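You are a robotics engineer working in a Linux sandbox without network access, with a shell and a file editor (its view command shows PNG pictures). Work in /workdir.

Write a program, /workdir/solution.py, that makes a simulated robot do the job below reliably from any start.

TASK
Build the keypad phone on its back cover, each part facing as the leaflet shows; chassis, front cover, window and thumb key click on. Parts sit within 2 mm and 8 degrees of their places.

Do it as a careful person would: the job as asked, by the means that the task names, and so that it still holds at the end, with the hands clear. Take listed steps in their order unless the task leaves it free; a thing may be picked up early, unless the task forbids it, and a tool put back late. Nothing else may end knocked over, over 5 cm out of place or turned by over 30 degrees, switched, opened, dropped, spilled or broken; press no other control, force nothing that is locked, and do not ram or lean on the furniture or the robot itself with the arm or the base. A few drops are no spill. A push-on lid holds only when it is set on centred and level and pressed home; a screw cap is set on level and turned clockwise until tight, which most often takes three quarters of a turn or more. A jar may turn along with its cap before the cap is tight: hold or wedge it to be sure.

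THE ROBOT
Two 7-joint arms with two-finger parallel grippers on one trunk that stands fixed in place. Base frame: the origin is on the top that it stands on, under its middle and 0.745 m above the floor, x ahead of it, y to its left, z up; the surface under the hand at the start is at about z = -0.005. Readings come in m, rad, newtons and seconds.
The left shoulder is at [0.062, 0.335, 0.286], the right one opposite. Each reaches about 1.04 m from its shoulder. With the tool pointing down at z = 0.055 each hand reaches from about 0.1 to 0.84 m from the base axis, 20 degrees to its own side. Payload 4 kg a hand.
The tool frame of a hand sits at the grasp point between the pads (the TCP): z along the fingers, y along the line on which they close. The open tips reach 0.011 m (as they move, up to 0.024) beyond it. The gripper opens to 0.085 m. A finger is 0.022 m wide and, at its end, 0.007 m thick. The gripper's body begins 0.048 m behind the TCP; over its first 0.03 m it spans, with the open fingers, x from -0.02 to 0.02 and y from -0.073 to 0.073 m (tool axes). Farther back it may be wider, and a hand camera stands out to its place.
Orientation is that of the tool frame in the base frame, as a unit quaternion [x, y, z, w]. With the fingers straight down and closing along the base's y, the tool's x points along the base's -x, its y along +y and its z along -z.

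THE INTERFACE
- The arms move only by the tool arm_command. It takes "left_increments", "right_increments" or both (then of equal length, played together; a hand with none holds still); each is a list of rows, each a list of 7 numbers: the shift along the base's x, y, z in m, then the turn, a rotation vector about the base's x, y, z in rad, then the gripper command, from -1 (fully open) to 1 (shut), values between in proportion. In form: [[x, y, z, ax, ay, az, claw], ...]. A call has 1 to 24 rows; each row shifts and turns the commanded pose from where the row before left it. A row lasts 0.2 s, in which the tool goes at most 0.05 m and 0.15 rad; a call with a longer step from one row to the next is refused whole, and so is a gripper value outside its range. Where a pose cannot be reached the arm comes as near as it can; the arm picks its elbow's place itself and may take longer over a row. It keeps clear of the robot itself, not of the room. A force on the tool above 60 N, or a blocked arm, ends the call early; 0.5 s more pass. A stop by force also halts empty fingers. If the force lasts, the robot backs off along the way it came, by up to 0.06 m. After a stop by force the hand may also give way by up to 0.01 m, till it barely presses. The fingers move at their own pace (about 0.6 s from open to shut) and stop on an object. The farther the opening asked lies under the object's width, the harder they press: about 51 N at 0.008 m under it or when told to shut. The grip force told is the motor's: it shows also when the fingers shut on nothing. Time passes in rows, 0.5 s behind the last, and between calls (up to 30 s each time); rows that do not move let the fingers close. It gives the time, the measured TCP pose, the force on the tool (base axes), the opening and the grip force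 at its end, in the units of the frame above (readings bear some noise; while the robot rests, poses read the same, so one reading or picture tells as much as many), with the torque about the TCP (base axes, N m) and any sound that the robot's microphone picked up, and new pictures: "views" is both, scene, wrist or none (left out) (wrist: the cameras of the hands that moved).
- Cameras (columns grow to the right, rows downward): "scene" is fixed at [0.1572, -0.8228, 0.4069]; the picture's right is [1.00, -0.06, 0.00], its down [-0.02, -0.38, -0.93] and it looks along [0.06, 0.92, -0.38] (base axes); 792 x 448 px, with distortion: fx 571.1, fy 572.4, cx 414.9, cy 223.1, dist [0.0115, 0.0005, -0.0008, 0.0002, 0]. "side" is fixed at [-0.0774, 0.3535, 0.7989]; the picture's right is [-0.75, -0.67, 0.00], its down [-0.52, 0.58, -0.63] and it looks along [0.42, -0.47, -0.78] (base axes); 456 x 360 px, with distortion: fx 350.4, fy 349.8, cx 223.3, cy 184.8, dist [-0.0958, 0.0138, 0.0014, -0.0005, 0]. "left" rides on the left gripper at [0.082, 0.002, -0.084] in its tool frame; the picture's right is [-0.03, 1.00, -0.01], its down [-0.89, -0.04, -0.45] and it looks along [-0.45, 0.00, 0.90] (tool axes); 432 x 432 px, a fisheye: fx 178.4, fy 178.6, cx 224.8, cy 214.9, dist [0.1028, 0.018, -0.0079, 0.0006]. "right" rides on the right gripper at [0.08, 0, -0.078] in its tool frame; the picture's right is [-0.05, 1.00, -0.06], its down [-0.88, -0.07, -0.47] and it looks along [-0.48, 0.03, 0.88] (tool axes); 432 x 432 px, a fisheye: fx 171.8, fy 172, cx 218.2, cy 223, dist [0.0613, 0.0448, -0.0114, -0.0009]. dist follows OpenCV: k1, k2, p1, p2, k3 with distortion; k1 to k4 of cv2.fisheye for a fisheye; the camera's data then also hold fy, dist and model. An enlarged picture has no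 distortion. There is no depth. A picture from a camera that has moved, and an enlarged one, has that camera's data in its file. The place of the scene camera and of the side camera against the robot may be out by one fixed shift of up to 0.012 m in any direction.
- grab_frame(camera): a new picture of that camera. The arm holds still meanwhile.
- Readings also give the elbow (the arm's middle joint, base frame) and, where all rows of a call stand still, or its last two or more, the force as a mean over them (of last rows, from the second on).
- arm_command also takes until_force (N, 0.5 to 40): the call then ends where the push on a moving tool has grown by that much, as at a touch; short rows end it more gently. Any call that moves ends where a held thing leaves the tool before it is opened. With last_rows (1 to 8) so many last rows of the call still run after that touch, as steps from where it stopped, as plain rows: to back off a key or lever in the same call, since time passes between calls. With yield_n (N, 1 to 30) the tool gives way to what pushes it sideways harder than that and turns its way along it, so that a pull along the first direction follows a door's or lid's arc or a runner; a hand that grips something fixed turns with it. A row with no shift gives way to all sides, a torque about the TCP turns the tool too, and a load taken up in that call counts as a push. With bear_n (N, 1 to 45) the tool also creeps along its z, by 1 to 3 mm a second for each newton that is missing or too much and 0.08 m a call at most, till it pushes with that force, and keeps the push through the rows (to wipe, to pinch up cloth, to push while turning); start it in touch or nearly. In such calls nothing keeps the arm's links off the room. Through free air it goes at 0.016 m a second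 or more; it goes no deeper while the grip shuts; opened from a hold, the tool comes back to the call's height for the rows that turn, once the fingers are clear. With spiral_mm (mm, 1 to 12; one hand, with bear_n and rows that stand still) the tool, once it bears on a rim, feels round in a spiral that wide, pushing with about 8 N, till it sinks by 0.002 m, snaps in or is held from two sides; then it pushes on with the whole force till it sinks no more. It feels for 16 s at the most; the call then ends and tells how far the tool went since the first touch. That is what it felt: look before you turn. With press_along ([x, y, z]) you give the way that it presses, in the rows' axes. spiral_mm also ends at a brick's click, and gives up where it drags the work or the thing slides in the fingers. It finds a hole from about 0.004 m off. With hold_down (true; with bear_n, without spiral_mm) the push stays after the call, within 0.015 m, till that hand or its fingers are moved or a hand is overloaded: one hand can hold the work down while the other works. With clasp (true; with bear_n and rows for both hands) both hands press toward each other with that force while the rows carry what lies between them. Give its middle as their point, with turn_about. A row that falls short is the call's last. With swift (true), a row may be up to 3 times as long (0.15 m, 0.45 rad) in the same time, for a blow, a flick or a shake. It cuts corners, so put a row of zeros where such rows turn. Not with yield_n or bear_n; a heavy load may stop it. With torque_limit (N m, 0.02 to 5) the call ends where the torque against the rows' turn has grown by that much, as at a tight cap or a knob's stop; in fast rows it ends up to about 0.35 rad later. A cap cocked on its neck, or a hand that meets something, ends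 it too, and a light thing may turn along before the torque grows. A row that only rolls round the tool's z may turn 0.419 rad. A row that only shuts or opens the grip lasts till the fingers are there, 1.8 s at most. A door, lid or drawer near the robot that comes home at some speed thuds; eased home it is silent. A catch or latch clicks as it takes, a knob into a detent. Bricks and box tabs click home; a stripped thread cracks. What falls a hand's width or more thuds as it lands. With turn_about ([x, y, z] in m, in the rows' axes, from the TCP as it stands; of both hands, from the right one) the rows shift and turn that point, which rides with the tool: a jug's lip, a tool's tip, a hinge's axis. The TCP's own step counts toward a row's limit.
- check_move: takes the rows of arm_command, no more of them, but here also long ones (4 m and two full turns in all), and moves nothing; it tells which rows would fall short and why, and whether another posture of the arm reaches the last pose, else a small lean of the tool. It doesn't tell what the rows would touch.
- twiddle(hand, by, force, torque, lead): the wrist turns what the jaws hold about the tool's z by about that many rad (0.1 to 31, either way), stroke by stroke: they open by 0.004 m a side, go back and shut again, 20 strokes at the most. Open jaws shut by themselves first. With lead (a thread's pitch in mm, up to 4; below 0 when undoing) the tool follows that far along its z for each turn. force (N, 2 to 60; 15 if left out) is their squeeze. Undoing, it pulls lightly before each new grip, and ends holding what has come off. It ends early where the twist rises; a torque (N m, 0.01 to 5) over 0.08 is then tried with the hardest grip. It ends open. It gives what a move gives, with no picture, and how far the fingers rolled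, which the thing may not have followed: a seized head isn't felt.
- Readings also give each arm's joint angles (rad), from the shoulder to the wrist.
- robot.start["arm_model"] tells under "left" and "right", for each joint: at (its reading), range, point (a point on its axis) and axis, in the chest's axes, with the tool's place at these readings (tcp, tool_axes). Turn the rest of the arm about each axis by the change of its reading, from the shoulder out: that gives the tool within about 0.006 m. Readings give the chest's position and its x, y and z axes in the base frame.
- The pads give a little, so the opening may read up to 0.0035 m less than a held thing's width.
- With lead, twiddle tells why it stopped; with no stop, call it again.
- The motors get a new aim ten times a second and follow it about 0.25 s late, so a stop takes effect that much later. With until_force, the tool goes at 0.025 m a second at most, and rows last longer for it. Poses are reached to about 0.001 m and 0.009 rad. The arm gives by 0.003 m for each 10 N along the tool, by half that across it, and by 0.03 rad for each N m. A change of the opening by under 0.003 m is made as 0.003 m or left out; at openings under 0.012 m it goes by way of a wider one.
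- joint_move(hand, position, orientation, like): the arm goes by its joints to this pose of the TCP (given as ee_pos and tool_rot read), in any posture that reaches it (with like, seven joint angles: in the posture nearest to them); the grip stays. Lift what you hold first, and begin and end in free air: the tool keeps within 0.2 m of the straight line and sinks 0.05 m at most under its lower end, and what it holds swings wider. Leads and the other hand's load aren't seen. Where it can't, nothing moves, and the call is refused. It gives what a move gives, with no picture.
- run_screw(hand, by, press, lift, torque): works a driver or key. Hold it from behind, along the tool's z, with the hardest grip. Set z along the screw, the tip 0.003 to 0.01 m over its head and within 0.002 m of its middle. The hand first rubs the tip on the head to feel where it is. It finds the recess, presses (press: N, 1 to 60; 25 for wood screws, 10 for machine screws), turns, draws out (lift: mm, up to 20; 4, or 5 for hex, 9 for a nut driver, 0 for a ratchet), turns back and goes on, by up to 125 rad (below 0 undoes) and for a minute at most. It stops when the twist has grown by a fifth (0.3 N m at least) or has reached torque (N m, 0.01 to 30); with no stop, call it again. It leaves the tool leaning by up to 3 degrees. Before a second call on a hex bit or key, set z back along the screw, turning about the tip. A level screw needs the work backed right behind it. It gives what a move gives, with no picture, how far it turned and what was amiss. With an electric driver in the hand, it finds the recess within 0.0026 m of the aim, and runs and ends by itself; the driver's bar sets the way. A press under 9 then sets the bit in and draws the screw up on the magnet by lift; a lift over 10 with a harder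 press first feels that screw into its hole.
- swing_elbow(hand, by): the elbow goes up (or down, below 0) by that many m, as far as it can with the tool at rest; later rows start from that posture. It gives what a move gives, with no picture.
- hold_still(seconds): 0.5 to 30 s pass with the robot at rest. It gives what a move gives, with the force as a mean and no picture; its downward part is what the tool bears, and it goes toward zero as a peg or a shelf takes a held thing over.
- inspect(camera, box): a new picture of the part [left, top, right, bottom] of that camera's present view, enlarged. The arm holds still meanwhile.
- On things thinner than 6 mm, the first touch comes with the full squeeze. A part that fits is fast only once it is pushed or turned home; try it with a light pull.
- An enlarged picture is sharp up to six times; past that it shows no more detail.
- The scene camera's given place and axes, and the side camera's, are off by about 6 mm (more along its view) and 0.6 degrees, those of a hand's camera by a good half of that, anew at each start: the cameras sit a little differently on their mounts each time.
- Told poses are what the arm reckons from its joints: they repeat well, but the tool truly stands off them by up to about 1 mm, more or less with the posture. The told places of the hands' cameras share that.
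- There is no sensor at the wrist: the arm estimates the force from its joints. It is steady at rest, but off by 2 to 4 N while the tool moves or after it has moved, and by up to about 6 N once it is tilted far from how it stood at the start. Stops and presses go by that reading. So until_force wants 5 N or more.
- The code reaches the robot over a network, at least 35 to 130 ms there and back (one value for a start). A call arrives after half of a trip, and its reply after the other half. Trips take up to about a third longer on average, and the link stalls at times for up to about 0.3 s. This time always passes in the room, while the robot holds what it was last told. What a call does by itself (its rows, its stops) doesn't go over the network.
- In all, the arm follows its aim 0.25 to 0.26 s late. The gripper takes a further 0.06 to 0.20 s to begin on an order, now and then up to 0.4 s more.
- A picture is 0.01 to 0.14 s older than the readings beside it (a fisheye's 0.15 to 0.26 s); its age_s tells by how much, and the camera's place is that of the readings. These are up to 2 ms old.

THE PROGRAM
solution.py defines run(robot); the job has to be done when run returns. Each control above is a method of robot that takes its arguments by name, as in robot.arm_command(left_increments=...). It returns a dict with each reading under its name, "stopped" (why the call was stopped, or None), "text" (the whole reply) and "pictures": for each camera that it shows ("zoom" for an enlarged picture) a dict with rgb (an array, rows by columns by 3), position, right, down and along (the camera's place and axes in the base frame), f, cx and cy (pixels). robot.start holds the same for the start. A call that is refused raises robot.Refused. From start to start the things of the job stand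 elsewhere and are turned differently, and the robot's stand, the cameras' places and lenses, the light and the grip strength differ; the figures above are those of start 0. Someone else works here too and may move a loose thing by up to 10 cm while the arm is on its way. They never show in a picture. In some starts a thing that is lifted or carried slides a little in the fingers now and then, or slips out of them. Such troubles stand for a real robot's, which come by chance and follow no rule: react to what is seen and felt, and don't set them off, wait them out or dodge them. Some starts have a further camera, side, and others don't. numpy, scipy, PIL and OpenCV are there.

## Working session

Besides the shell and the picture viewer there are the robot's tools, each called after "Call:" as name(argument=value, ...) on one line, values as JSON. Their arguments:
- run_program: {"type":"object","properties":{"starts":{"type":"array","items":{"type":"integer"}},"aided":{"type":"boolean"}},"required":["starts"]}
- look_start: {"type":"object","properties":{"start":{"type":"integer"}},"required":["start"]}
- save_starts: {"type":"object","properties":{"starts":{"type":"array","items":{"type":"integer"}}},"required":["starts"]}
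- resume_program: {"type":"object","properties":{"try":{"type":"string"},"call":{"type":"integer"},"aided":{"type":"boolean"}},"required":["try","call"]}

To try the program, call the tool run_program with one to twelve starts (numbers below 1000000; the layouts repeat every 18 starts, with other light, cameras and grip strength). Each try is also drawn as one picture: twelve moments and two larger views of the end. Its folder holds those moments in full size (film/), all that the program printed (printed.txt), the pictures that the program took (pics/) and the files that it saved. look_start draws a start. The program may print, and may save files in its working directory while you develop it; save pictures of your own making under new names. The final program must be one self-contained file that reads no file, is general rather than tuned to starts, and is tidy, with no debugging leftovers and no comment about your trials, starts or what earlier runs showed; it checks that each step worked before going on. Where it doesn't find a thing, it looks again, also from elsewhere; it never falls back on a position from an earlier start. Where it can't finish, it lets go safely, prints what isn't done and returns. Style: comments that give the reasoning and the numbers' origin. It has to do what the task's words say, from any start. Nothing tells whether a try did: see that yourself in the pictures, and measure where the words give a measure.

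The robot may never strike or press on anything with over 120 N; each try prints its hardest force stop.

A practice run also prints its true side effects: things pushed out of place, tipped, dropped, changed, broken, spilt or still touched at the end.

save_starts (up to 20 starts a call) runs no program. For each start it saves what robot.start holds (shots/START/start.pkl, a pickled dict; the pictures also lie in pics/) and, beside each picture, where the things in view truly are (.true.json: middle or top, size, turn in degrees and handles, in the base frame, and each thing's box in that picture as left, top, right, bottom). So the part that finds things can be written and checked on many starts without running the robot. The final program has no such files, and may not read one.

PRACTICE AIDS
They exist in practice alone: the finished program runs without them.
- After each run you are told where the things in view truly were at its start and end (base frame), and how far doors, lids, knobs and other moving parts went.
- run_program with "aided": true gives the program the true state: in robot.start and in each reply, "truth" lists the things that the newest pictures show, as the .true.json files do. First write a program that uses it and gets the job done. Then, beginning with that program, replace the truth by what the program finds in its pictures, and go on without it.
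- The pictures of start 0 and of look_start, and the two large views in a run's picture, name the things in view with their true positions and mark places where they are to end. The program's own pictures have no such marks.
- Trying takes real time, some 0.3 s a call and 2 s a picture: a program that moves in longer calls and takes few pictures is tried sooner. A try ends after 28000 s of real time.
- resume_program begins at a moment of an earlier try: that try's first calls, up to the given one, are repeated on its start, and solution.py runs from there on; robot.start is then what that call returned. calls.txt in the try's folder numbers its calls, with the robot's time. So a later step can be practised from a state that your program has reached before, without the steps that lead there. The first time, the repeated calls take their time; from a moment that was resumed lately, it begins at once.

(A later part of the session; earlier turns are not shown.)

```bash
cd /workdir && cat dev/data.py dev/pin_test.py
```

```text
import sys,glob,pickle; sys.path.insert(0,'/workdir/dev')
from lib import *
import lib
def load(l):
    D=pickle.load(open([f for f in sorted(glob.glob('/workdir/runs/*_start%d/data.pkl'%l))][0],'rb'))
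    vs=[]
    for tag,side,d in D['views']:
        v=View.__new__(View); v.__dict__.update(d); v.tag=tag; v.side=side; vs.append(v)
    D['views']=vs
    return D
def tpose(t):
    c=1000*np.array(t['centre']); c[2]=1000*t['foot_top_z'][0] if t['tilt']<2 else c[2]-500*t['size'][2]
    return shift(*c)@turn(z=np.radians(t['yaw']))
def grid(ims,cols,f='/tmp/m.png',sc=1):
    H=max(i.shape[0] for i in ims);W=max(i.shape[1] for i in ims)
    ims=[np.pad(i,((0,H-i.shape[0]),(0,W-i.shape[1]),(0,0))) for i in ims]; ims+=[ims[0]*0]*(-len(ims)%cols)
    M=np.vstack([np.hstack(ims[i:i+cols]) for i in range(0,len(ims),cols)])
    if sc!=1: M=cv2.resize(M,None,fx=sc,fy=sc,interpolation=cv2.INTER_AREA)
    cv2.imwrite(f,M[...,::-1])

def draw(v,things,others=(),k=1,crop=None,txt=None):
    im=cv2.resize(v.rgb,None,fx=k,fy=k,interpolation=cv2.INTER_CUBIC); allp=[]
    for sh,po in things:
        e=Edges(v,sh,po,[t for t in things if t[1] is not po]+list(others))
        for p,t in zip((e.pixels+.5)*k-.5,e.trust): cv2.circle(im,(int(round(p[0]*8)),int(round(p[1]*8))),5,(255,0,255) if t==1 else (0,255,0),-1,cv2.LINE_AA,3); allp.append(p)
    if crop and allp:
        allp=np.array(allp); c=(allp.min(0)+allp.max(0))/2; h=np.ptp(allp,axis=0).max()*.58+4
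        im=cv2.resize(cv2.getRectSubPix(im,(int(2*h),int(2*h)),tuple(c.tolist())),(crop,crop),interpolation=cv2.INTER_AREA)
    elif crop: im=cv2.resize(im,(crop,crop))
    if txt: cv2.putText(im,txt,(2,12),0,.42,(255,255,255))
    return im
def load5(i):
    d=pickle.load(open(glob.glob('/workdir/runs/005_start0/%03d_*.pkl'%i)[0],'rb')); x=np.load('/workdir/runs/005_start0/he.npy')
    v=View(d); v.pose=v.told@nudge(np.r_[x[:3]*1000,x[3:6]]); v.gap=d['gap']*1000
    v.tool=shift(*d['tcp']*1000); v.tool[:3,:3]=d['R']; v.truth=d['truth']; return v
def report(v):
    o='   %.1f '%v.gap
    for sh,p in hand_things(v)[:2]:
        if not v.covers(v.project(apply(p,sh.middle))): continue
        e=Edges(v,sh,p).search(.6); loc=inv(v.pose)@p; P=e.points
        for name,m,ax in(('strip',(P[:,2]>10.5)&(abs(P[:,0]-1.6)<.01),0),('out',(P[:,2]>9.5)&(P[:,0]>6.49),0),('heel',(P[:,2]>9.5)&(P[:,1]>37.2)&(P[:,0]>1.6),1)):
            J=e.travel(loc@shift(*1e-3*np.eye(3)[ax]))/1e-3
            o+=' %s %5.2f'%(name,np.median(e.offsets[m,0]/J[m])) if m.any() else ' %s  -   '%name
        o+=' |'
    print(o)
def loadrun(r):
    D=pickle.load(open(glob.glob('/workdir/runs/%s/data.pkl'%r)[0],'rb')); vs=[]
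    for tag,side,d in D['views']:
        v=View.__new__(View); v.__dict__.update(d); v.tag=tag; v.side=side; vs.append(v)
    D['views']=vs
    return D
def label(im,t):
    im=np.ascontiguousarray(im).copy(); cv2.putText(im,t,(2,14),0,.5,(0,0,0),3); cv2.putText(im,t,(2,14),0,.5,(255,255,255)); return im
def calibrated(l):
    D=load(l); K=pickle.load(open('/workdir/dev/calib.pkl','rb'))
    for v in D['views']: v.pose=v.told@K[l,v.side][0]
    D['cover']={s:K[l,s][1] for s in('left','right')}; D['scale']=(K[l,'left'][2]+K[l,'right'][2])/2
    return D
def maps(D,pitch=1.):
    out=[]
    for s in('left','right'):
        V=[v for v in D['views'] if v.tag=='tile' and v.side==s]
        out.append(overhead(V,(-50,-140 if s=='left' else -460),(540,460 if s=='left' else 140),D['cover'][s][2,3]+9,pitch))
    return out
from data import *
import time
from multiprocessing import Pool
def one(l):
    D=calibrated(l); R={}; ims=[]
    for n in list(PARTS)[1:]:
        V=[v for v in D['views'] if v.tag==n][-2:]; t=D['truth'][n]; sh=Shape(SHAPES[n],D['scale'])
        if len(V)<2: R[n]=0; continue
        c=1000*np.array(t['centre']); t0=time.time()
        s,p=pin_down(V,n,sh,np.r_[c[:2]+(2,-2),D['cover']['left'][2,3]+6],sh.radius+20); R[n]=s
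        e=apply(p,sh.middle)-c; dy=wrap(np.degrees(heading(p))-t['yaw'],PARTS[n].period or 1e-3); dt=np.degrees(tilt(p))-t['tilt']
        if np.abs(e[:2]).max()>2 or abs(e[2])>(4 if n=='chassis' else 2) or abs(dy)>2 or abs(dt)>1.5 or t['tilt']>5:
            print(l,n,'%.2f'%s,np.round(e,1),'dyaw %.1f tilt %d %+.1f  %.1fs'%(dy,t['tilt'],dt,time.time()-t0)); ims.append(draw(V[0],[(sh,p)],k=2,crop=300,txt='%d %s'%(l,n)))
    return R,ims
cv2.setNumThreads(1)
with Pool(2) as P: out=P.map(one,range(18))
for n in out[0][0]: print('%-12s'%n,' '.join('%2d'%(100*o[0][n]) for o in out))
grid([i for o in out for i in o[1]][:24],6)
```

```bash
cd /workdir/dev/src && cat 00_head.py 10_models.py 15_shape.py 20_view.py
```

```text
"""Build the keypad phone on its back cover.

Lengths are in mm and poses are 4 x 4 matrices in the base frame; metres appear
only where the robot is called.
"""
import itertools
from collections import namedtuple

import cv2
import numpy as np
from scipy.spatial.transform import Rotation


# ------------------------------------------------------------------ poses

def shift(x=0.0, y=0.0, z=0.0):
    pose = np.eye(4)
    pose[:3, 3] = x, y, z
    return pose


def turn(x=0.0, y=0.0, z=0.0):
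    """The pose of a rotation vector."""
    pose = np.eye(4)
    pose[:3, :3] = cv2.Rodrigues(np.array([x, y, z], float))[0]
    return pose


def nudge(six):
    """The pose of three shifts and a rotation vector."""
    return shift(*six[:3]) @ turn(*six[3:6])


def inv(pose):
    return np.linalg.inv(pose)


def apply(pose, points):
    return np.asarray(points, float) @ pose[:3, :3].T + pose[:3, 3]


def rotvec(pose):
    return Rotation.from_matrix(pose[:3, :3]).as_rotvec()


def placed(pose, point):
    """The same orientation at another point."""
    pose = pose.copy()
    pose[:3, 3] = point
    return pose


def heading(pose):
    return np.arctan2(pose[1, 0], pose[0, 0])


def tilt(pose):
    """The angle between a part's top side and the vertical."""
    return np.arccos(np.clip(pose[2, 2], -1, 1))


def wrap(angle, period=2 * np.pi):
    return (angle + period / 2) % period - period / 2


def norm(vectors):
    return np.linalg.norm(vectors, axis=-1)


def unit(vectors):
    return vectors / np.maximum(norm(vectors), 1e-9)[..., None]


def ring(point, radius):
    angles = np.arange(8) * np.pi / 4
    return point + radius * np.stack([np.cos(angles), np.sin(angles), 0 * angles], axis=1)


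# Fingers straight down, closing along y, the hand camera on the robot's side.
DOWN = np.diag([-1.0, 1.0, -1.0, 1.0])


# ------------------------------------------------------------------ shapes

Slab = namedtuple("Slab", "colour w h z0 z1 x y r kind")


def box(colour, w, h, z0, z1, x=0.0, y=0.0, r=0.0):
    """A prism on a w x h rectangle with corners of radius r."""
    return Slab(colour, w, h, z0, z1, x, y, r, "solid")


def disc(colour, d, z0, z1, x=0.0, y=0.0):
    return box(colour, d, d, z0, z1, x, y, d / 2)


def cut(*args, **kwargs):
    """A hollow in the solids listed before it."""
    return box(*args, **kwargs)._replace(kind="cut")


def mark(colour, w, h, z, x=0.0, y=0.0, r=0.0):
    """A flat patch of another colour on a face at height z."""
    return Slab(colour, w, h, z, z, x, y, r, "mark")


def dot(colour, d, z, x=0.0, y=0.0):
    return mark(colour, d, d, z, x, y, d / 2)


SHAPES = {
    "back cover": [
        box("yellow", 52, 118, 0, 4.9, r=8), cut("yellow", 48, 114, 1.8, 4.9, r=6), dot("black", 8, 1.8, y=44),
        *[dot("black", 1.3, 1.8, 6.6 * np.cos(a), 20 + 6.6 * np.sin(a)) for a in np.radians(range(0, 360, 20))]],
    "camera": [box("black", 12, 12, 0.4, 6, r=1.2), box("orange", 12, 12, 6, 7, r=1.2)],
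    "speaker": [disc("black", 20, 0.3, 4.6), disc("steel", 13.8, 4.6, 6.5)],
    "battery": [box("blue", 36, 54, 0.5, 7.5, r=1.5), *[mark("gold", 4, 5.6, 7.5, x, 24.2) for x in (-6, 0, 6)]],
    "chassis": [box("black", 52, 118, 0, 7, r=8), mark("steel", 30, 60, 7, y=-18)],
    "buzzer": [disc("gold", 11.9, 0, 5.5)],
    "earpiece": [box("red", 14, 9, 0.4, 6, r=1.5), mark("black", 10, 4, 6)],
    "board": [
        box("green", 44, 92, 0, 3, r=1.5), mark("steel", 24.8, 23.3, 3, y=25.8), mark("black", 16.4, 3.5, 3, y=8.9),
        *[dot("gold", 5.7, 3, x, -10.2 - 6.94 * row) for x in (-10.66, 0, 10.66) for row in range(5)]],
    "screen": [
        box("steel", 38, 40, 0.3, 4.1, r=1), mark("glass", 35, 32, 4.1, y=2.5), mark("orange", 22, 4.5, 4.1, y=-17)],
    "keypad": [
        box("grey", 40, 40, 0.5, 4, r=1.5), box("grey", 35.6, 35.6, 4, 7, r=2), disc("white", 5, 7, 8.7, y=11.2),
        mark("green", 8.4, 8.4, 7, -12, 11.2), mark("red", 8.4, 8.4, 7, 12, 11.2),
        *[mark("white", 10.1, 4.7, 7, x, 2.16 - 5.49 * row) for x in (-11.2, 0, 11.2) for row in range(4)]],
    "front cover": [
        box("yellow", 52, 118, 0, 9.5, r=8), mark("black", 16, 2.4, 9.5, y=47),
        box("black", 43, 45, 9.5, 11.3, y=15), cut("black", 40.6, 42.6, 9.5, 11.3, y=15),
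        cut("yellow", 34.8, 36.8, 7.5, 9.5, y=15, r=1.5), cut("yellow", 37.2, 37.2, 7.5, 9.5, y=-33, r=2.5),
        cut("yellow", 48, 114, 0, 7.5, r=6)],
    "window": [box("black", 39.6, 41.6, 0.8, 2.4, r=1.4), mark("clear", 33, 35, 2.4, r=0.8)],
    "thumb key": [disc("steel", 12.4, 0, 3.9)],
}

# The four stops that hold the back cover mirror the room, so they count only as hiding what is behind them.
STOPS = [*[box("unseen", 9.6, 18, 0, 7, x=x) for x in (-30.8, 30.8)],
         *[box("unseen", 18, 9.6, 0, 7, y=y) for y in (-63.8, 63.8)]]


# seat: where the part's underside belongs, in the back cover's axes; base: the part that bears it;
# period: the turn after which it looks the same (0 if round); tips: how far over its underside the
# fingertips must stay to clear the lips round its seat; lip: the height of those lips; press: the spot
# on its top that takes a fingertip; clicks: whether it snaps on.
Part = namedtuple("Part", "seat base period tips lip press clicks")
PARTS = {      # in the leaflet's order
    "back cover": Part((0, 0, 0), None, 360, 0, 0, None, False),
    "camera": Part((0, 44, 1.8), "back cover", 90, 3.3, 3, (0, 0, 7), False),
    "speaker": Part((0, 20, 1.8), "back cover", 0, 1.8, 3, (0, 0, 6.8), False),
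    "battery": Part((0, -25.4, 1.8), "back cover", 360, 3.5, 3, (0, 0, 7.5), False),
    "chassis": Part((0, 0, 5), "back cover", 360, 3, 4.5, (0, 0, 7), True),
    "earpiece": Part((9, 47, 12), "chassis", 180, 2.8, 2.5, (0, 0, 6), False),
    "buzzer": Part((-13, 47, 12), "chassis", 0, 2.5, 2.5, (0, 0, 6), False),
    "board": Part((0, -9, 12), "chassis", 360, 0.8, 6.5, (0, -12, 3), False),
    "keypad": Part((0, -33, 15), "board", 360, 1.2, 2.3, (0, -5, 7), False),
    "screen": Part((0, 15, 15), "board", 360, 1.2, 2.3, (0, 0, 4.1), False),
    "front cover": Part((0, 0, 12), "chassis", 360, 2.5, 7.5, (0, -5, 11.3), True),
    "thumb key": Part((0, -21.8, 22), "keypad", 0, 1, 2.5, (0, 0, 4.6), True),
    "window": Part((0, 15, 21.5), "front cover", 180, 0.4, 1.8, (0, 0, 2.4), True),
}


def tip_reach(gap):
    """How far the fingertips stand beyond the TCP: they swing on 57.5 mm links,
    from 10.6 mm when open to 23.8 mm when shut."""
    return np.sqrt(57.5 ** 2 - (gap / 2 - 5.6) ** 2) - 33.4


# One finger in its own axes: x outward from the gripping face, y from the tip toward the palm,
# z toward the camera. The short pieces stand for the tip's rounded corners.
FINGER = [box("pad", 5, 32.3, -11, 11, 4.1, 21.15), box("rubber", 1.5, 32.3, -11, 11, 0.85, 21.15),
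          box("pad", 5, 4, -10, 10, 4.1, 4.05), box("rubber", 1.5, 4, -10, 10, 0.85, 4.05),
          box("unseen", 6.5, 3, -9, 7, 3.35, 1.5), box("unseen", 14, 30, -8, 8, 13.6, 25)]

# Typical look of each material in the hand cameras.
RGB = {"yellow": (178, 130, 30), "black": (52, 52, 54), "orange": (180, 98, 35), "steel": (145, 146, 147),
       "blue": (52, 72, 150), "gold": (190, 160, 60), "red": (148, 42, 45), "green": (48, 108, 60),
       "glass": (39, 41, 42), "grey": (80, 84, 85), "white": (170, 168, 164), "clear": (84, 96, 100),
       "rubber": (28, 28, 30), "pad": (100, 100, 104), "unseen": (30, 30, 30), "ground": (85, 130, 155)}
GLARE = {"blue": [(140, 150, 215)], "gold": [(250, 230, 95), (255, 250, 160), (255, 250, 205)],
         "steel": [(205, 205, 205), (255, 255, 255)]}
MATERIALS = list(RGB)
GROUND, UNSEEN = MATERIALS.index("ground"), MATERIALS.index("unseen")
PALETTE = np.array(list(RGB.values()), float)

Hits = namedtuple("Hits", "depth material upright face")


def outside(slab, points):
    """Distance of points from a slab's outline, seen from above; negative inside."""
    beyond = np.abs(points[..., :2] - (slab.x, slab.y)) - (slab.w / 2 - slab.r, slab.h / 2 - slab.r)
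    return norm(np.maximum(beyond, 0)) + np.minimum(beyond.max(-1), 0) - slab.r


def outline(slab):
    """Points along a slab's outline, with their outward normals."""
    half = np.array([slab.w, slab.h]) / 2 - slab.r
    spacing = np.clip((slab.w + slab.h) / 30, 0.7, 2.0) * (1.5 if slab.kind == "mark" else 1)
    points, normals = [], []
    corners = half * [(1, 1), (-1, 1), (-1, -1), (1, -1)]
    for k in range(4):
        count = int(round(norm(corners[k] - corners[k - 1]) / spacing))
        bend = int(round(slab.r * np.pi / 2 / spacing))
        stops = [(corners[k - 1] + (corners[k] - corners[k - 1]) * (i + 0.5) / count, k) for i in range(count)]
        stops += [(corners[k], k + (i + 0.5) / bend) for i in range(bend)]
        for centre, quarter in stops:
            normals.append([np.cos(quarter * np.pi / 2), np.sin(quarter * np.pi / 2), 0])
            points.append([*(centre + (slab.x, slab.y)), 0] + slab.r * np.array(normals[-1]))
    return np.reshape(points, (-1, 3)), np.reshape(normals, (-1, 3))


class Shape:
    """Slabs at their true size: their edges, and what a ray meets first."""

    def __init__(self, slabs, scale=1.0):
        self.slabs = [Slab(s.colour, *(scale * np.array(s[1:-1], float)), s.kind) for s in slabs]
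        self.body = self.slabs[0]
        self.height = max(s.z1 for s in self.slabs)
        self.radius = np.hypot(self.body.w / 2 - self.body.r, self.body.h / 2 - self.body.r) + self.body.r
        self.middle = np.array([self.body.x, self.body.y, self.height / 2])
        rims = []
        for slab in self.slabs:
            points, normals = outline(slab)
            for z, cap in ((slab.z1, 1), (slab.z0, -1))[:1 if slab.kind == "mark" else 2]:
                cap = cap if slab.kind == "solid" else 0
                rims.append(np.c_[points + (0, 0, z), normals, np.full(len(points), cap)])
        rims = np.concatenate(rims)
        self.points, self.normals, self.caps = rims[:, :3], rims[:, 3:6], rims[:, 6]

    @staticmethod
    def span(slab, origins, rays):
        """Where rays enter and leave a slab, and whether they do so by its sides."""
        count = 4 if slab.r == 0 else 8 if slab.r < 1.6 else 32
        angles = np.arange(count) * 2 * np.pi / count
        sides = np.stack([np.cos(angles), np.sin(angles), 0 * angles], axis=1)
        reach = np.abs(sides) @ (slab.w / 2 - slab.r, slab.h / 2 - slab.r, 0) + slab.r + sides @ (slab.x, slab.y, 0)
        planes = np.vstack([sides, (0, 0, 1), (0, 0, -1)]).T
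        rate = rays @ planes
        rate[rate == 0] = 1e-12
        depth = (np.r_[reach, slab.z1, -slab.z0] - origins @ planes) / rate
        entries, exits = np.where(rate < 0, depth, -np.inf), np.where(rate > 0, depth, np.inf)
        near, far = entries.max(1), exits.min(1)
        miss = near >= far
        near[miss] = far[miss] = np.inf
        return near, far, entries.argmax(1) < count, exits.argmin(1) < count

    def cast(self, origins, rays):
        spans = {i: self.span(s, origins, rays) for i, s in enumerate(self.slabs) if s.kind != "mark"}
        depth, face = np.full(len(rays), np.inf), np.full(len(rays), -1)
        upright = np.zeros(len(rays), bool)
        for i, (near, far, near_side, far_side) in spans.items():
            at, side = (near, near_side) if self.slabs[i].kind == "solid" else (far, far_side)
            filled = np.zeros(len(rays), bool)
            for j, (start, end, _, _) in spans.items():
                filled[(start < at + 0.01) & (at + 0.01 < end)] = self.slabs[j].kind == "solid"
            first = filled & (at < depth)
            depth[first], face[first], upright[first] = at[first], i, side[first]
        flat = np.flatnonzero((face >= 0) & ~upright)
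        spots = np.broadcast_to(origins, rays.shape)[flat] + rays[flat] * depth[flat, None]
        for i, slab in enumerate(self.slabs):
            if slab.kind == "mark":
                face[flat[(np.abs(spots[:, 2] - slab.z1) < 0.6) & (outside(slab, spots) < 0)]] = i
        materials = np.array([MATERIALS.index(s.colour) for s in self.slabs] + [GROUND])
        return Hits(depth, materials[face], upright, face)


def cast(things, origins, rays):
    """What rays meet first among (shape, pose) pairs; faces of later things count from 100 up."""
    best = None
    for k, (shape, pose) in enumerate(things):
        back = inv(pose)
        hits = shape.cast(apply(back, origins), rays @ back[:3, :3].T)
        hits = hits._replace(face=hits.face + 100 * k)
        best = hits if best is None else Hits(*(np.where(hits.depth < best.depth, a, b) for a, b in zip(hits, best)))
    return best


def paint(hits, ground=RGB["ground"]):
    """The colours to expect; the light comes from above, so sides are darker."""
    colours = PALETTE[hits.material] * np.where(hits.upright, 0.55, 1)[:, None]
    return np.where((hits.material == GROUND)[:, None], ground, colours)


FINGER_SHAPE = Shape(FINGER)
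LINKAGE_SHAPE = Shape([box("unseen", 44, 150, -60, 0)])


def finger_poses(gap):
    """The fingers in the tool frame; one is the other's mirror image."""
    return [np.array([[0, 0, 1, 0], [sign, 0, 0, sign * gap / 2], [0, -1, 0, tip_reach(gap)], [0, 0, 0, 1]])
            for sign in (1, -1)]


def hand_things(view):
    """The fingers and their linkage, which hide part of a hand camera's picture."""
    return [*[(FINGER_SHAPE, view.tool @ pose) for pose in finger_poses(view.gap)],
            (LINKAGE_SHAPE, view.tool @ shift(z=tip_reach(view.gap) - 38))]


# ------------------------------------------------------------------ pictures

class View:
    """A picture with its lens and the camera's pose (x right, y down, z along)."""

    def __init__(self, picture, arm=None):
        self.rgb = np.asarray(picture["rgb"], np.uint8)
        self.focal = np.array([picture["f"], picture.get("fy", picture["f"])], float)
        self.centre = np.array([picture["cx"], picture["cy"]], float)
        self.fisheye = np.array(picture["dist"]) if picture.get("model") == "fisheye" else None
        axes = np.stack([picture["right"], picture["down"], picture["along"]], axis=1)
        self.told = shift(*1000 * np.array(picture["position"]))
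        self.told[:3, :3] = Rotation.from_matrix(axes).as_matrix()
        self.pose = self.told
        if arm:
            self.pose = self.told @ arm.camera_fix
            # The camera's axes are told with one more digit than the tool's.
            self.tool = self.told @ inv(arm.mount)
            self.gap = arm.gap

    def pixels(self, local):
        """Where points given in the camera's axes fall in the picture."""
        side, depth = local[..., :2], local[..., 2:]
        if self.fisheye is None:
            return side / np.maximum(depth, 1e-3) * self.focal + self.centre
        angle = np.arctan2(norm(side)[..., None], depth)
        angle = angle * np.polyval([*self.fisheye[::-1], 1], np.minimum(angle, 1.5) ** 2)
        return unit(side) * angle * self.focal + self.centre

    def project(self, points):
        return self.pixels(apply(inv(self.pose), points))

    def rays(self, pixels):
        """Lines of sight of an enlarged picture's pixels, in the base axes."""
        side = (pixels - self.centre) / self.focal
        return unit(np.concatenate([side, np.ones_like(side[..., :1])], axis=-1)) @ self.pose[:3, :3].T

    def covers(self, pixels, margin=0):
        size = np.array(self.rgb.shape[1::-1])
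        return np.all((pixels >= margin) & (pixels <= size - 1 - margin), axis=-1)
```

```bash
cd /workdir/dev/src && cat 30_fit.py 35_spot.py
```

```text
# ------------------------------------------------------------------ fitting shapes to pictures

def sample(image, pixels):
    """The image's values at pixel positions; the leading axes are kept."""
    flat = np.asarray(pixels, np.float32).reshape(len(pixels), -1, 2)
    values = cv2.remap(image, flat, None, cv2.INTER_LINEAR, borderMode=cv2.BORDER_REPLICATE)
    return values.reshape(pixels.shape[:-1] + image.shape[2:])


class Edges:
    """The edges of a posed shape that one picture should show."""

    def __init__(self, view, shape, pose, others=()):
        self.view, self.middle = view, apply(pose, shape.middle)
        eye = view.pose[:3, 3]
        sight = apply(inv(pose), eye) - shape.points
        pixels = view.project(apply(pose, shape.points))
        facing = (shape.caps * sight[:, 2] >= 0) | ((sight * shape.normals).sum(1) > 0)
        keep = facing & view.covers(pixels, 4)
        points, pixels = shape.points[keep], pixels[keep]
        along = unit(view.project(apply(pose, points + 0.1 * np.cross(shape.normals[keep], (0, 0, 1)))) - pixels)
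        across = along[:, ::-1] * (1, -1)
        self.zoom = view.focal[0] / max(apply(inv(view.pose), self.middle)[2], 30)      # px per mm

        # A ray 0.25 mm to either side tells what lies there and whether something is in front.
        things = [(shape, pose), *others]
        before, after = (cast(things, eye, view.rays(pixels + k * self.zoom * across)) for k in (-0.25, 0.25))
        nearest = np.minimum(before.depth, after.depth) - norm(apply(pose, points) - eye)
        step = paint(after) - paint(before)
        keep = (np.abs(nearest) < 1.5) & (norm(step) > 1) & (before.material != UNSEEN) & (after.material != UNSEEN)
        self.points, self.pixels, self.across = points[keep], pixels[keep], across[keep]
        self.step = unit(step[keep])
        self.materials = before.material[keep], after.material[keep]
        # A crease between faces of one colour shows only by shading, and an edge
        # at a side face lies in shadow or mirrors the mat: both count for less.
        sided = np.where(before.depth < after.depth, before.upright, after.upright) & (
            np.abs(np.minimum(before.depth, 1e4) - np.minimum(after.depth, 1e4)) > 1.5)
        self.trust = np.where(before.material == after.material, 0.4, np.where(sided, 0.5, 1.0))[keep]

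    def sweep(self, radius):
        """How well the edges meet the picture's at each shift up to `radius` mm, as a function of the shift in pixels."""
        shrink = min(1.0, 2.5 / self.zoom)      # 0.4 mm a pixel forgives a slightly wrong shape
        image = cv2.resize(self.view.rgb, None, fx=shrink, fy=shrink, interpolation=cv2.INTER_AREA)
        image = cv2.GaussianBlur(image.astype(np.float32), (0, 0), 1.0)
        reach = int(radius * self.zoom * shrink) + 1
        slopes = np.concatenate([cv2.Sobel(image, -1, *order) / 8 for order in ((1, 0), (0, 1))], axis=2)
        slopes /= (norm(slopes) + 0.04 * (image.mean(2) + 30))[..., None]
        slopes = np.pad(slopes, ((reach, reach + 2), (reach, reach + 2), (0, 0)))
        votes = np.zeros((2 * reach + 1,) * 2, np.float32)
        spots = np.round((self.pixels + 0.5) * shrink - 0.5).astype(int)
        for (u, v), across, step, trust in zip(spots, self.across, self.step, self.trust):
            votes += slopes[v:v + 2 * reach + 1, u:u + 2 * reach + 1] @ np.outer(across, trust * step).astype(np.float32).ravel()
        return lambda moved: sample(votes / max(self.trust.sum(), 1), moved * shrink + reach)

    def search(self, radius):
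        """Find the four likeliest steps in the picture within `radius` mm across each edge point."""
        reach = int(radius * self.zoom) + 6
        offsets = np.arange(-reach, reach + 1.0)
        lines = self.pixels[:, None] + offsets[:, None] * self.across[:, None]
        along = (self.across[:, ::-1] * (1, -1))[:, None]
        image = self.view.rgb.astype(np.float32)
        profile = sum(sample(image, lines + k * along) for k in (-1.5, -0.5, 0.5, 1.5)) / 4
        slope = cv2.filter2D(profile, -1, np.array([[-0.1, -0.4, -0.5, 0, 0.5, 0.4, 0.1]]), borderType=cv2.BORDER_REPLICATE)
        size = norm(slope)
        contrast = size / (profile.mean(2) + 30)
        agreement = np.clip((unit(slope) * self.step[:, None]).sum(2) + 0.3, 0, 1)
        weight = contrast ** 2 / (contrast ** 2 + 0.15 ** 2) * (0.3 + 0.7 * agreement)
        left, middle, right = size[:, :-2], size[:, 1:-1], size[:, 2:]
        weight = weight[:, 1:-1] * ((middle >= left) & (middle > right))
        offsets = offsets[1:-1] + 0.5 * (left - right) / np.minimum(left + right - 2 * middle, -1e-6)
        best = np.argsort(-weight, axis=1)[:, :4]
        self.offsets, self.weights = (np.take_along_axis(a, best, 1) for a in (offsets, weight))
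        self.offsets = np.clip(self.offsets, -reach, reach)
        return self

    def travel(self, local):
        """How many pixels each edge point moves across itself when the shape stands at `local`."""
        return ((self.view.pixels(apply(local, self.points)) - self.pixels) * self.across).sum(1)


def settle(edges, place, start, spread, firmness, blur, seeds):
    """Move the parameters until the edges lie on steps in the pictures.

    place(x) gives each shape's pose in its camera. Every point is drawn softly to its
    candidate steps while the range shrinks from `blur` mm to about a pixel; several
    seeds, scattered by `spread`, guard against settling on a neighbouring edge.
    `firmness` is one over the standard deviation that each parameter has about zero.
    Returns the parameters and, for each set of edges, the share that found a step.
    """
    def travel(x):
        return np.concatenate([e.travel(local) for e, local in zip(edges, place(x))])

    base = travel(start)
    rates = np.stack([travel(start + 1e-4 * axis) - base for axis in np.eye(len(start))], axis=1) / 1e-4
    offsets = np.concatenate([e.offsets for e in edges]) - base[:, None]
    weights, trust = np.concatenate([e.weights for e in edges]), np.concatenate([e.trust for e in edges])
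    zoom = np.concatenate([np.full(len(e.points), e.zoom) for e in edges])
    moves = np.random.default_rng(0).normal(size=(seeds, len(start))) * spread
    moves[0] = 0
    for width in np.geomspace(blur, 0.1, 9):
        width = np.hypot(width * zoom, 0.6)[:, None]
        misses = offsets - (moves @ rates.T)[..., None]
        pulls = weights * np.exp(-0.5 * (misses / width) ** 2)
        # Neighbouring points share their errors, so about ten of them count as one.
        share = trust / (pulls.sum(2) + 0.15) / (10 * width[:, 0] ** 2)
        stiffness = (rates.T * (share * pulls.sum(2))[:, None]) @ rates + np.diag(firmness ** 2)
        push = (share * (pulls * misses).sum(2)) @ rates - (start + moves) * firmness ** 2
        moves = moves + np.linalg.solve(stiffness, push[..., None])[..., 0]
    found = pulls.max(2) * trust
    best = np.argmax(found.sum(1) - (((start + moves) * firmness) ** 2).sum(1))
    ends = np.cumsum([len(e.points) for e in edges])[:-1]
    return start + moves[best], [f.sum() / e.trust.sum() for f, e in zip(np.split(found[best], ends), edges)]


def fit(views, shape, pose, leeway, others=(), radius=2.5):
    """The pose near `pose` at which the shape's edges fit the pictures, and the share that fit.

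    leeway: how far the pose may be off, as six standard deviations along and about
    the base axes, about the shape's middle.
    """
    middle = shift(*apply(pose, shape.middle))

    def posed(x):
        return middle @ nudge(x) @ inv(middle) @ pose

    # The arm misjudges its own place a little differently in each posture (0.15 mm between near ones).
    extra = 3 * (len(views) - 1)
    firmness = 1 / np.r_[leeway, [0.15] * extra]
    spread = np.r_[np.minimum(leeway, [radius / 2.5] * 3 + [radius / 2.5 / shape.radius] * 3), [0] * extra]

    def place(x):
        drifts = np.vstack([np.zeros(3), x[6:].reshape(-1, 3)])
        return [inv(view.pose) @ shift(*drift) @ posed(x) for view, drift in zip(views, drifts - drifts.mean(0))]

    x = np.zeros(6 + extra)
    for reach, blur, seeds in ((radius, radius / 4, 16), (1.2, 0.3, 1), (0.6, 0.15, 1)):
        edges = [Edges(view, shape, posed(x), [*others, *hand_things(view)]) for view in views]
        if min(len(e.points) for e in edges) < 12:
            return pose, 0.0
        x, shares = settle([e.search(reach) for e in edges], place, x, spread, firmness, blur, seeds)
    return posed(x), float(np.mean(shares))


def best_shift(edges, reach):
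    """The shift, up to `reach` mm along each base axis, at which edges meet their pictures best; also how well."""
    steps = [np.linspace(-r, r, 2 * int(min(2 * r, 28)) + 1) for r in reach]
    shifts = np.stack(np.meshgrid(*steps), axis=-1)
    votes = np.mean([e.sweep(norm(reach))(e.view.project(e.middle + shifts) - e.view.project(e.middle))
                     for e in edges], axis=0)
    return shifts.reshape(-1, 3)[votes.argmax()], votes.max()


def align(views, shape, pose, reach, others=()):
    moved, vote = best_shift([Edges(view, shape, pose, [*others, *hand_things(view)]) for view in views], reach)
    return shift(*moved) @ pose, vote


# ------------------------------------------------------------------ spotting parts

def overhead(views, low, high, z, pitch):
    """Join pictures taken from one place into a single one that looks straight down.

    It shows the rectangle low..high of the plane at height z, at `pitch` mm a pixel.
    What the hand hides or no picture holds is black and marked as not `seen`.
    """
    eye = views[0].pose[:3, 3]
    columns, rows = np.round((np.asarray(high) - low) / pitch).astype(int)
    view = View({"rgb": np.zeros((rows, columns, 3)), "f": (eye[2] - z) / pitch, "position": eye / 1000,
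                 "cx": (eye[0] - low[0]) / pitch, "cy": (high[1] - eye[1]) / pitch,
                 "right": (1, 0, 0), "down": (0, -1, 0), "along": (0, 0, -1)})
    view.tool, view.gap, view.pitch = views[0].tool, views[0].gap, pitch
    view.spots = np.stack(np.broadcast_arrays(
        low[0] + pitch * np.arange(columns), high[1] - pitch * np.arange(rows)[:, None], z), axis=-1)
    view.seen = np.zeros((rows, columns), bool)
    for source in views:
        pixels = source.project(view.spots)
        inside = source.covers(pixels, 1)
        smooth = cv2.GaussianBlur(source.rgb, (0, 0), 0.35 * source.focal[0] / view.focal[0])
        view.rgb[inside] = sample(smooth, pixels)[inside]
        view.seen |= inside
    coarse = view.spots[::4, ::4]
    free = np.isinf(cast(hand_things(view), eye, unit(coarse - eye).reshape(-1, 3)).depth)
    view.seen &= np.kron(free.reshape(coarse.shape[:2]), np.ones((4, 4), bool))[:rows, :columns]
    view.rgb[~view.seen] = 0
    return view


def tone(rgb):
    """Log brightness and two log colour ratios, each in units of its usual scatter."""
    mix = np.array([[1 / 3, 1 / 3, 1 / 3], [1, -1, 0], [0.5, 0.5, -1]]).T / (0.25, 0.1, 0.15)
    return np.log(np.asarray(rgb, np.float32) + 10) @ mix.astype(np.float32)


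def resemblance(tones, material):
    """From 0 to 1. The lamp's sheen pales plastic and brightens metal."""
    colour = PALETTE[material]
    looks = [np.hypot(colour, sheen * colour.max()) for sheen in (0, 0.25, 0.5)] + GLARE.get(MATERIALS[material], [])
    return 1 / (1 + np.min([((tones - tone(look)) ** 2).sum(-1) for look in looks], axis=0) / 6)


def stencils(materials, band):
    """For each material in a map of materials: +1 spread over it, -1 over a band round it, by its weight."""
    masks = {m: (materials == m).astype(np.float32) for m in np.unique(materials)
             if MATERIALS[m] not in ("ground", "clear", "unseen")}
    total = sum(np.sqrt(mask.sum()) for mask in masks.values())
    for material, mask in masks.items():
        around = cv2.dilate(mask, cv2.getStructuringElement(cv2.MORPH_ELLIPSE, (2 * band + 1,) * 2)) - mask
        yield material, (mask / mask.sum() - around / around.sum()) * np.sqrt(mask.sum()) / total


def spot(view, shape, lying, period, count):
    """The poses, with their scores, at which a part matches an overhead picture best.

    lying: the turn that lays it on a face; period: the yaw in degrees after which it looks the same.
    """
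    step = max(1, int(round(min(shape.radius / 12, 2) / view.pitch)))
    pitch = step * view.pitch
    tones = tone(cv2.GaussianBlur(view.rgb, (0, 0), 0.3 * step)[::step, ::step])
    seen = view.seen[::step, ::step].astype(np.uint8)
    lying = lying @ shift(*-shape.middle)
    lying = shift(z=-np.percentile(apply(lying, shape.points)[:, 2], 75)) @ lying
    # The pattern is drawn three times finer than the picture, then turned and averaged down.
    half = int(shape.radius / pitch) + 4
    xs, ys = np.meshgrid(*[np.arange(-3 * half - 1, 3 * half + 2) * pitch / 3] * 2)
    origins = np.stack([xs, -ys, 50 + 0 * xs], axis=-1).reshape(-1, 3)
    top = cast([(shape, lying)], origins, np.tile((0.0, 0, -1), (len(origins), 1))).material.reshape(xs.shape)
    yaws = np.arange(0, period or 1, 7.5)
    scores = np.zeros((len(yaws), *seen.shape), np.float32)
    for material, stencil in stencils(top, 6):
        alike = resemblance(tones, material) * seen
        for score, yaw in zip(scores, yaws):
            turned = cv2.warpAffine(stencil, cv2.getRotationMatrix2D((3 * half + 1,) * 2, yaw, 1), xs.shape)
            score += cv2.filter2D(alike, -1, 9 * cv2.resize(turned, (2 * half + 1,) * 2, interpolation=cv2.INTER_AREA))
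    best, found = scores.max(0) * cv2.erode(seen, np.ones((int(20 / pitch),) * 2)), []
    for _ in range(count):
        row, column = np.unravel_index(best.argmax(), best.shape)
        if best[row, column] <= 0:
            break
        yaw = np.radians(yaws[scores[:, row, column].argmax()])
        found.append((best[row, column], shift(*view.spots[row * step, column * step]) @ turn(z=yaw) @ lying))
        cv2.circle(best, (int(column), int(row)), int(shape.body.w / 2 / pitch) + 1, 0, -1)
    return found


def likeness(view, shape, pose, others=()):
    """From 0 to 1: how far the picture shows the shape's colours where its top faces should be."""
    pixels = view.project(apply(pose, shape.points))
    pixels = np.stack(np.meshgrid(*np.linspace(pixels.min(0), pixels.max(0), 60).T), axis=-1).reshape(-1, 2)
    hits = cast([(shape, pose), *others, *hand_things(view)], view.pose[:3, 3], view.rays(pixels))
    colours = sample(view.rgb, pixels)
    shown = view.covers(pixels) & (hits.face >= 0) & (hits.face < 99) & (hits.upright == (abs(pose[2, 2]) < 0.5))
    masks = {m: shown & (hits.material == m) for m in np.unique(hits.material[shown]) if MATERIALS[m] != "clear"}
    if not masks:
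        return 0.0
    alike = [resemblance(tone(np.median(colours[mask], axis=0)), material) for material, mask in masks.items()]
    return float(np.exp(np.average(np.log(alike), weights=[mask.sum() ** 0.25 for mask in masks.values()])))


def ways_to_lie(name):
    """(turn, period) for each face that a part may rest on: only the two small boxes stay up on their sides."""
    ways = [(np.eye(4), PARTS[name].period)]
    if name in ("camera", "earpiece"):
        ways += [(turn(x=np.pi / 2), 360), (turn(x=np.pi), PARTS[name].period)]
    if name == "earpiece":
        ways += [(turn(y=np.pi / 2), 180)]
    return ways


def search(view, name, shape, count):
    """Likely poses of a part in an overhead picture, as (score, pose), judged by pattern, edges and colours."""
    found = []
    for k, (lying, period) in enumerate(ways_to_lie(name)):
        for score, pose in spot(view, shape, lying, period, count if k == 0 else 3):
            pose, share = fit([view], shape, pose, [2, 2, 5, 0.03, 0.03, 0.08], radius=3)
            # The plain other faces are easily mistaken, and seldom up.
            found.append((np.sqrt(score * share * likeness(view, shape, pose)) * (0.7 if k else 1), pose))
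    return found


def judge(views, shape, pose, leeway, others=(), radius=2.5):
    """Fit a pose and rate it by edges and colours: (score, pose). Glare may spoil the colours of one picture."""
    pose, share = fit(views, shape, pose, leeway, others, radius)
    return share * max(likeness(view, shape, pose, others) for view in views), pose


def best_of(scored):
    return max(scored, key=lambda item: item[0], default=(0.0, None))


def pin_down(views, name, shape, point, radius):
    """The score and exact pose of a part within `radius` of a point, from close pictures."""
    leeway = [2, 2, 2, 0.1, 0.1, 0.08]
    guesses = []
    for view in views:
        flat = overhead([view], point[:2] - radius, point[:2] + radius, point[2] + shape.height / 2, 0.5)
        guesses += [pose for way in ways_to_lie(name) for _, pose in spot(flat, shape, *way, 2)]
    score, pose = best_of(judge(views, shape, align(views, shape, guess, (6, 6, 14))[0], leeway) for guess in guesses)
    if pose is None:
        return score, pose
    middle = shift(*apply(pose, shape.middle))

    def level(pose):
        up = pose[:3, np.argmax(np.abs(pose[2, :3]))]
        axis = np.cross(up * np.sign(up[2]), (0, 0, 1))
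        return middle @ turn(*unit(axis) * np.arcsin(norm(axis))) @ inv(middle) @ pose

    flat_score, flat = judge(views, shape, level(pose), [2, 2, 2, 0.003, 0.003, 0.08])
    if flat_score < max(0.5, 0.93 * score):
        # It may have slipped half off its block: try slopes of 14 and 28 degrees all round.
        slopes = [middle @ turn(*axis) @ inv(middle) @ flat for angle in (0.25, 0.5) for axis in ring(0, angle)]
        slopes = sorted((align(views, shape, slope, (4, 4, 6)) for slope in slopes), key=lambda item: -item[1])
        score, pose = best_of([(score, pose), *(judge(views, shape, slope, leeway) for slope, _ in slopes[:4])])
    return (flat_score, flat) if flat_score >= 0.9 * score else (score, pose)
```

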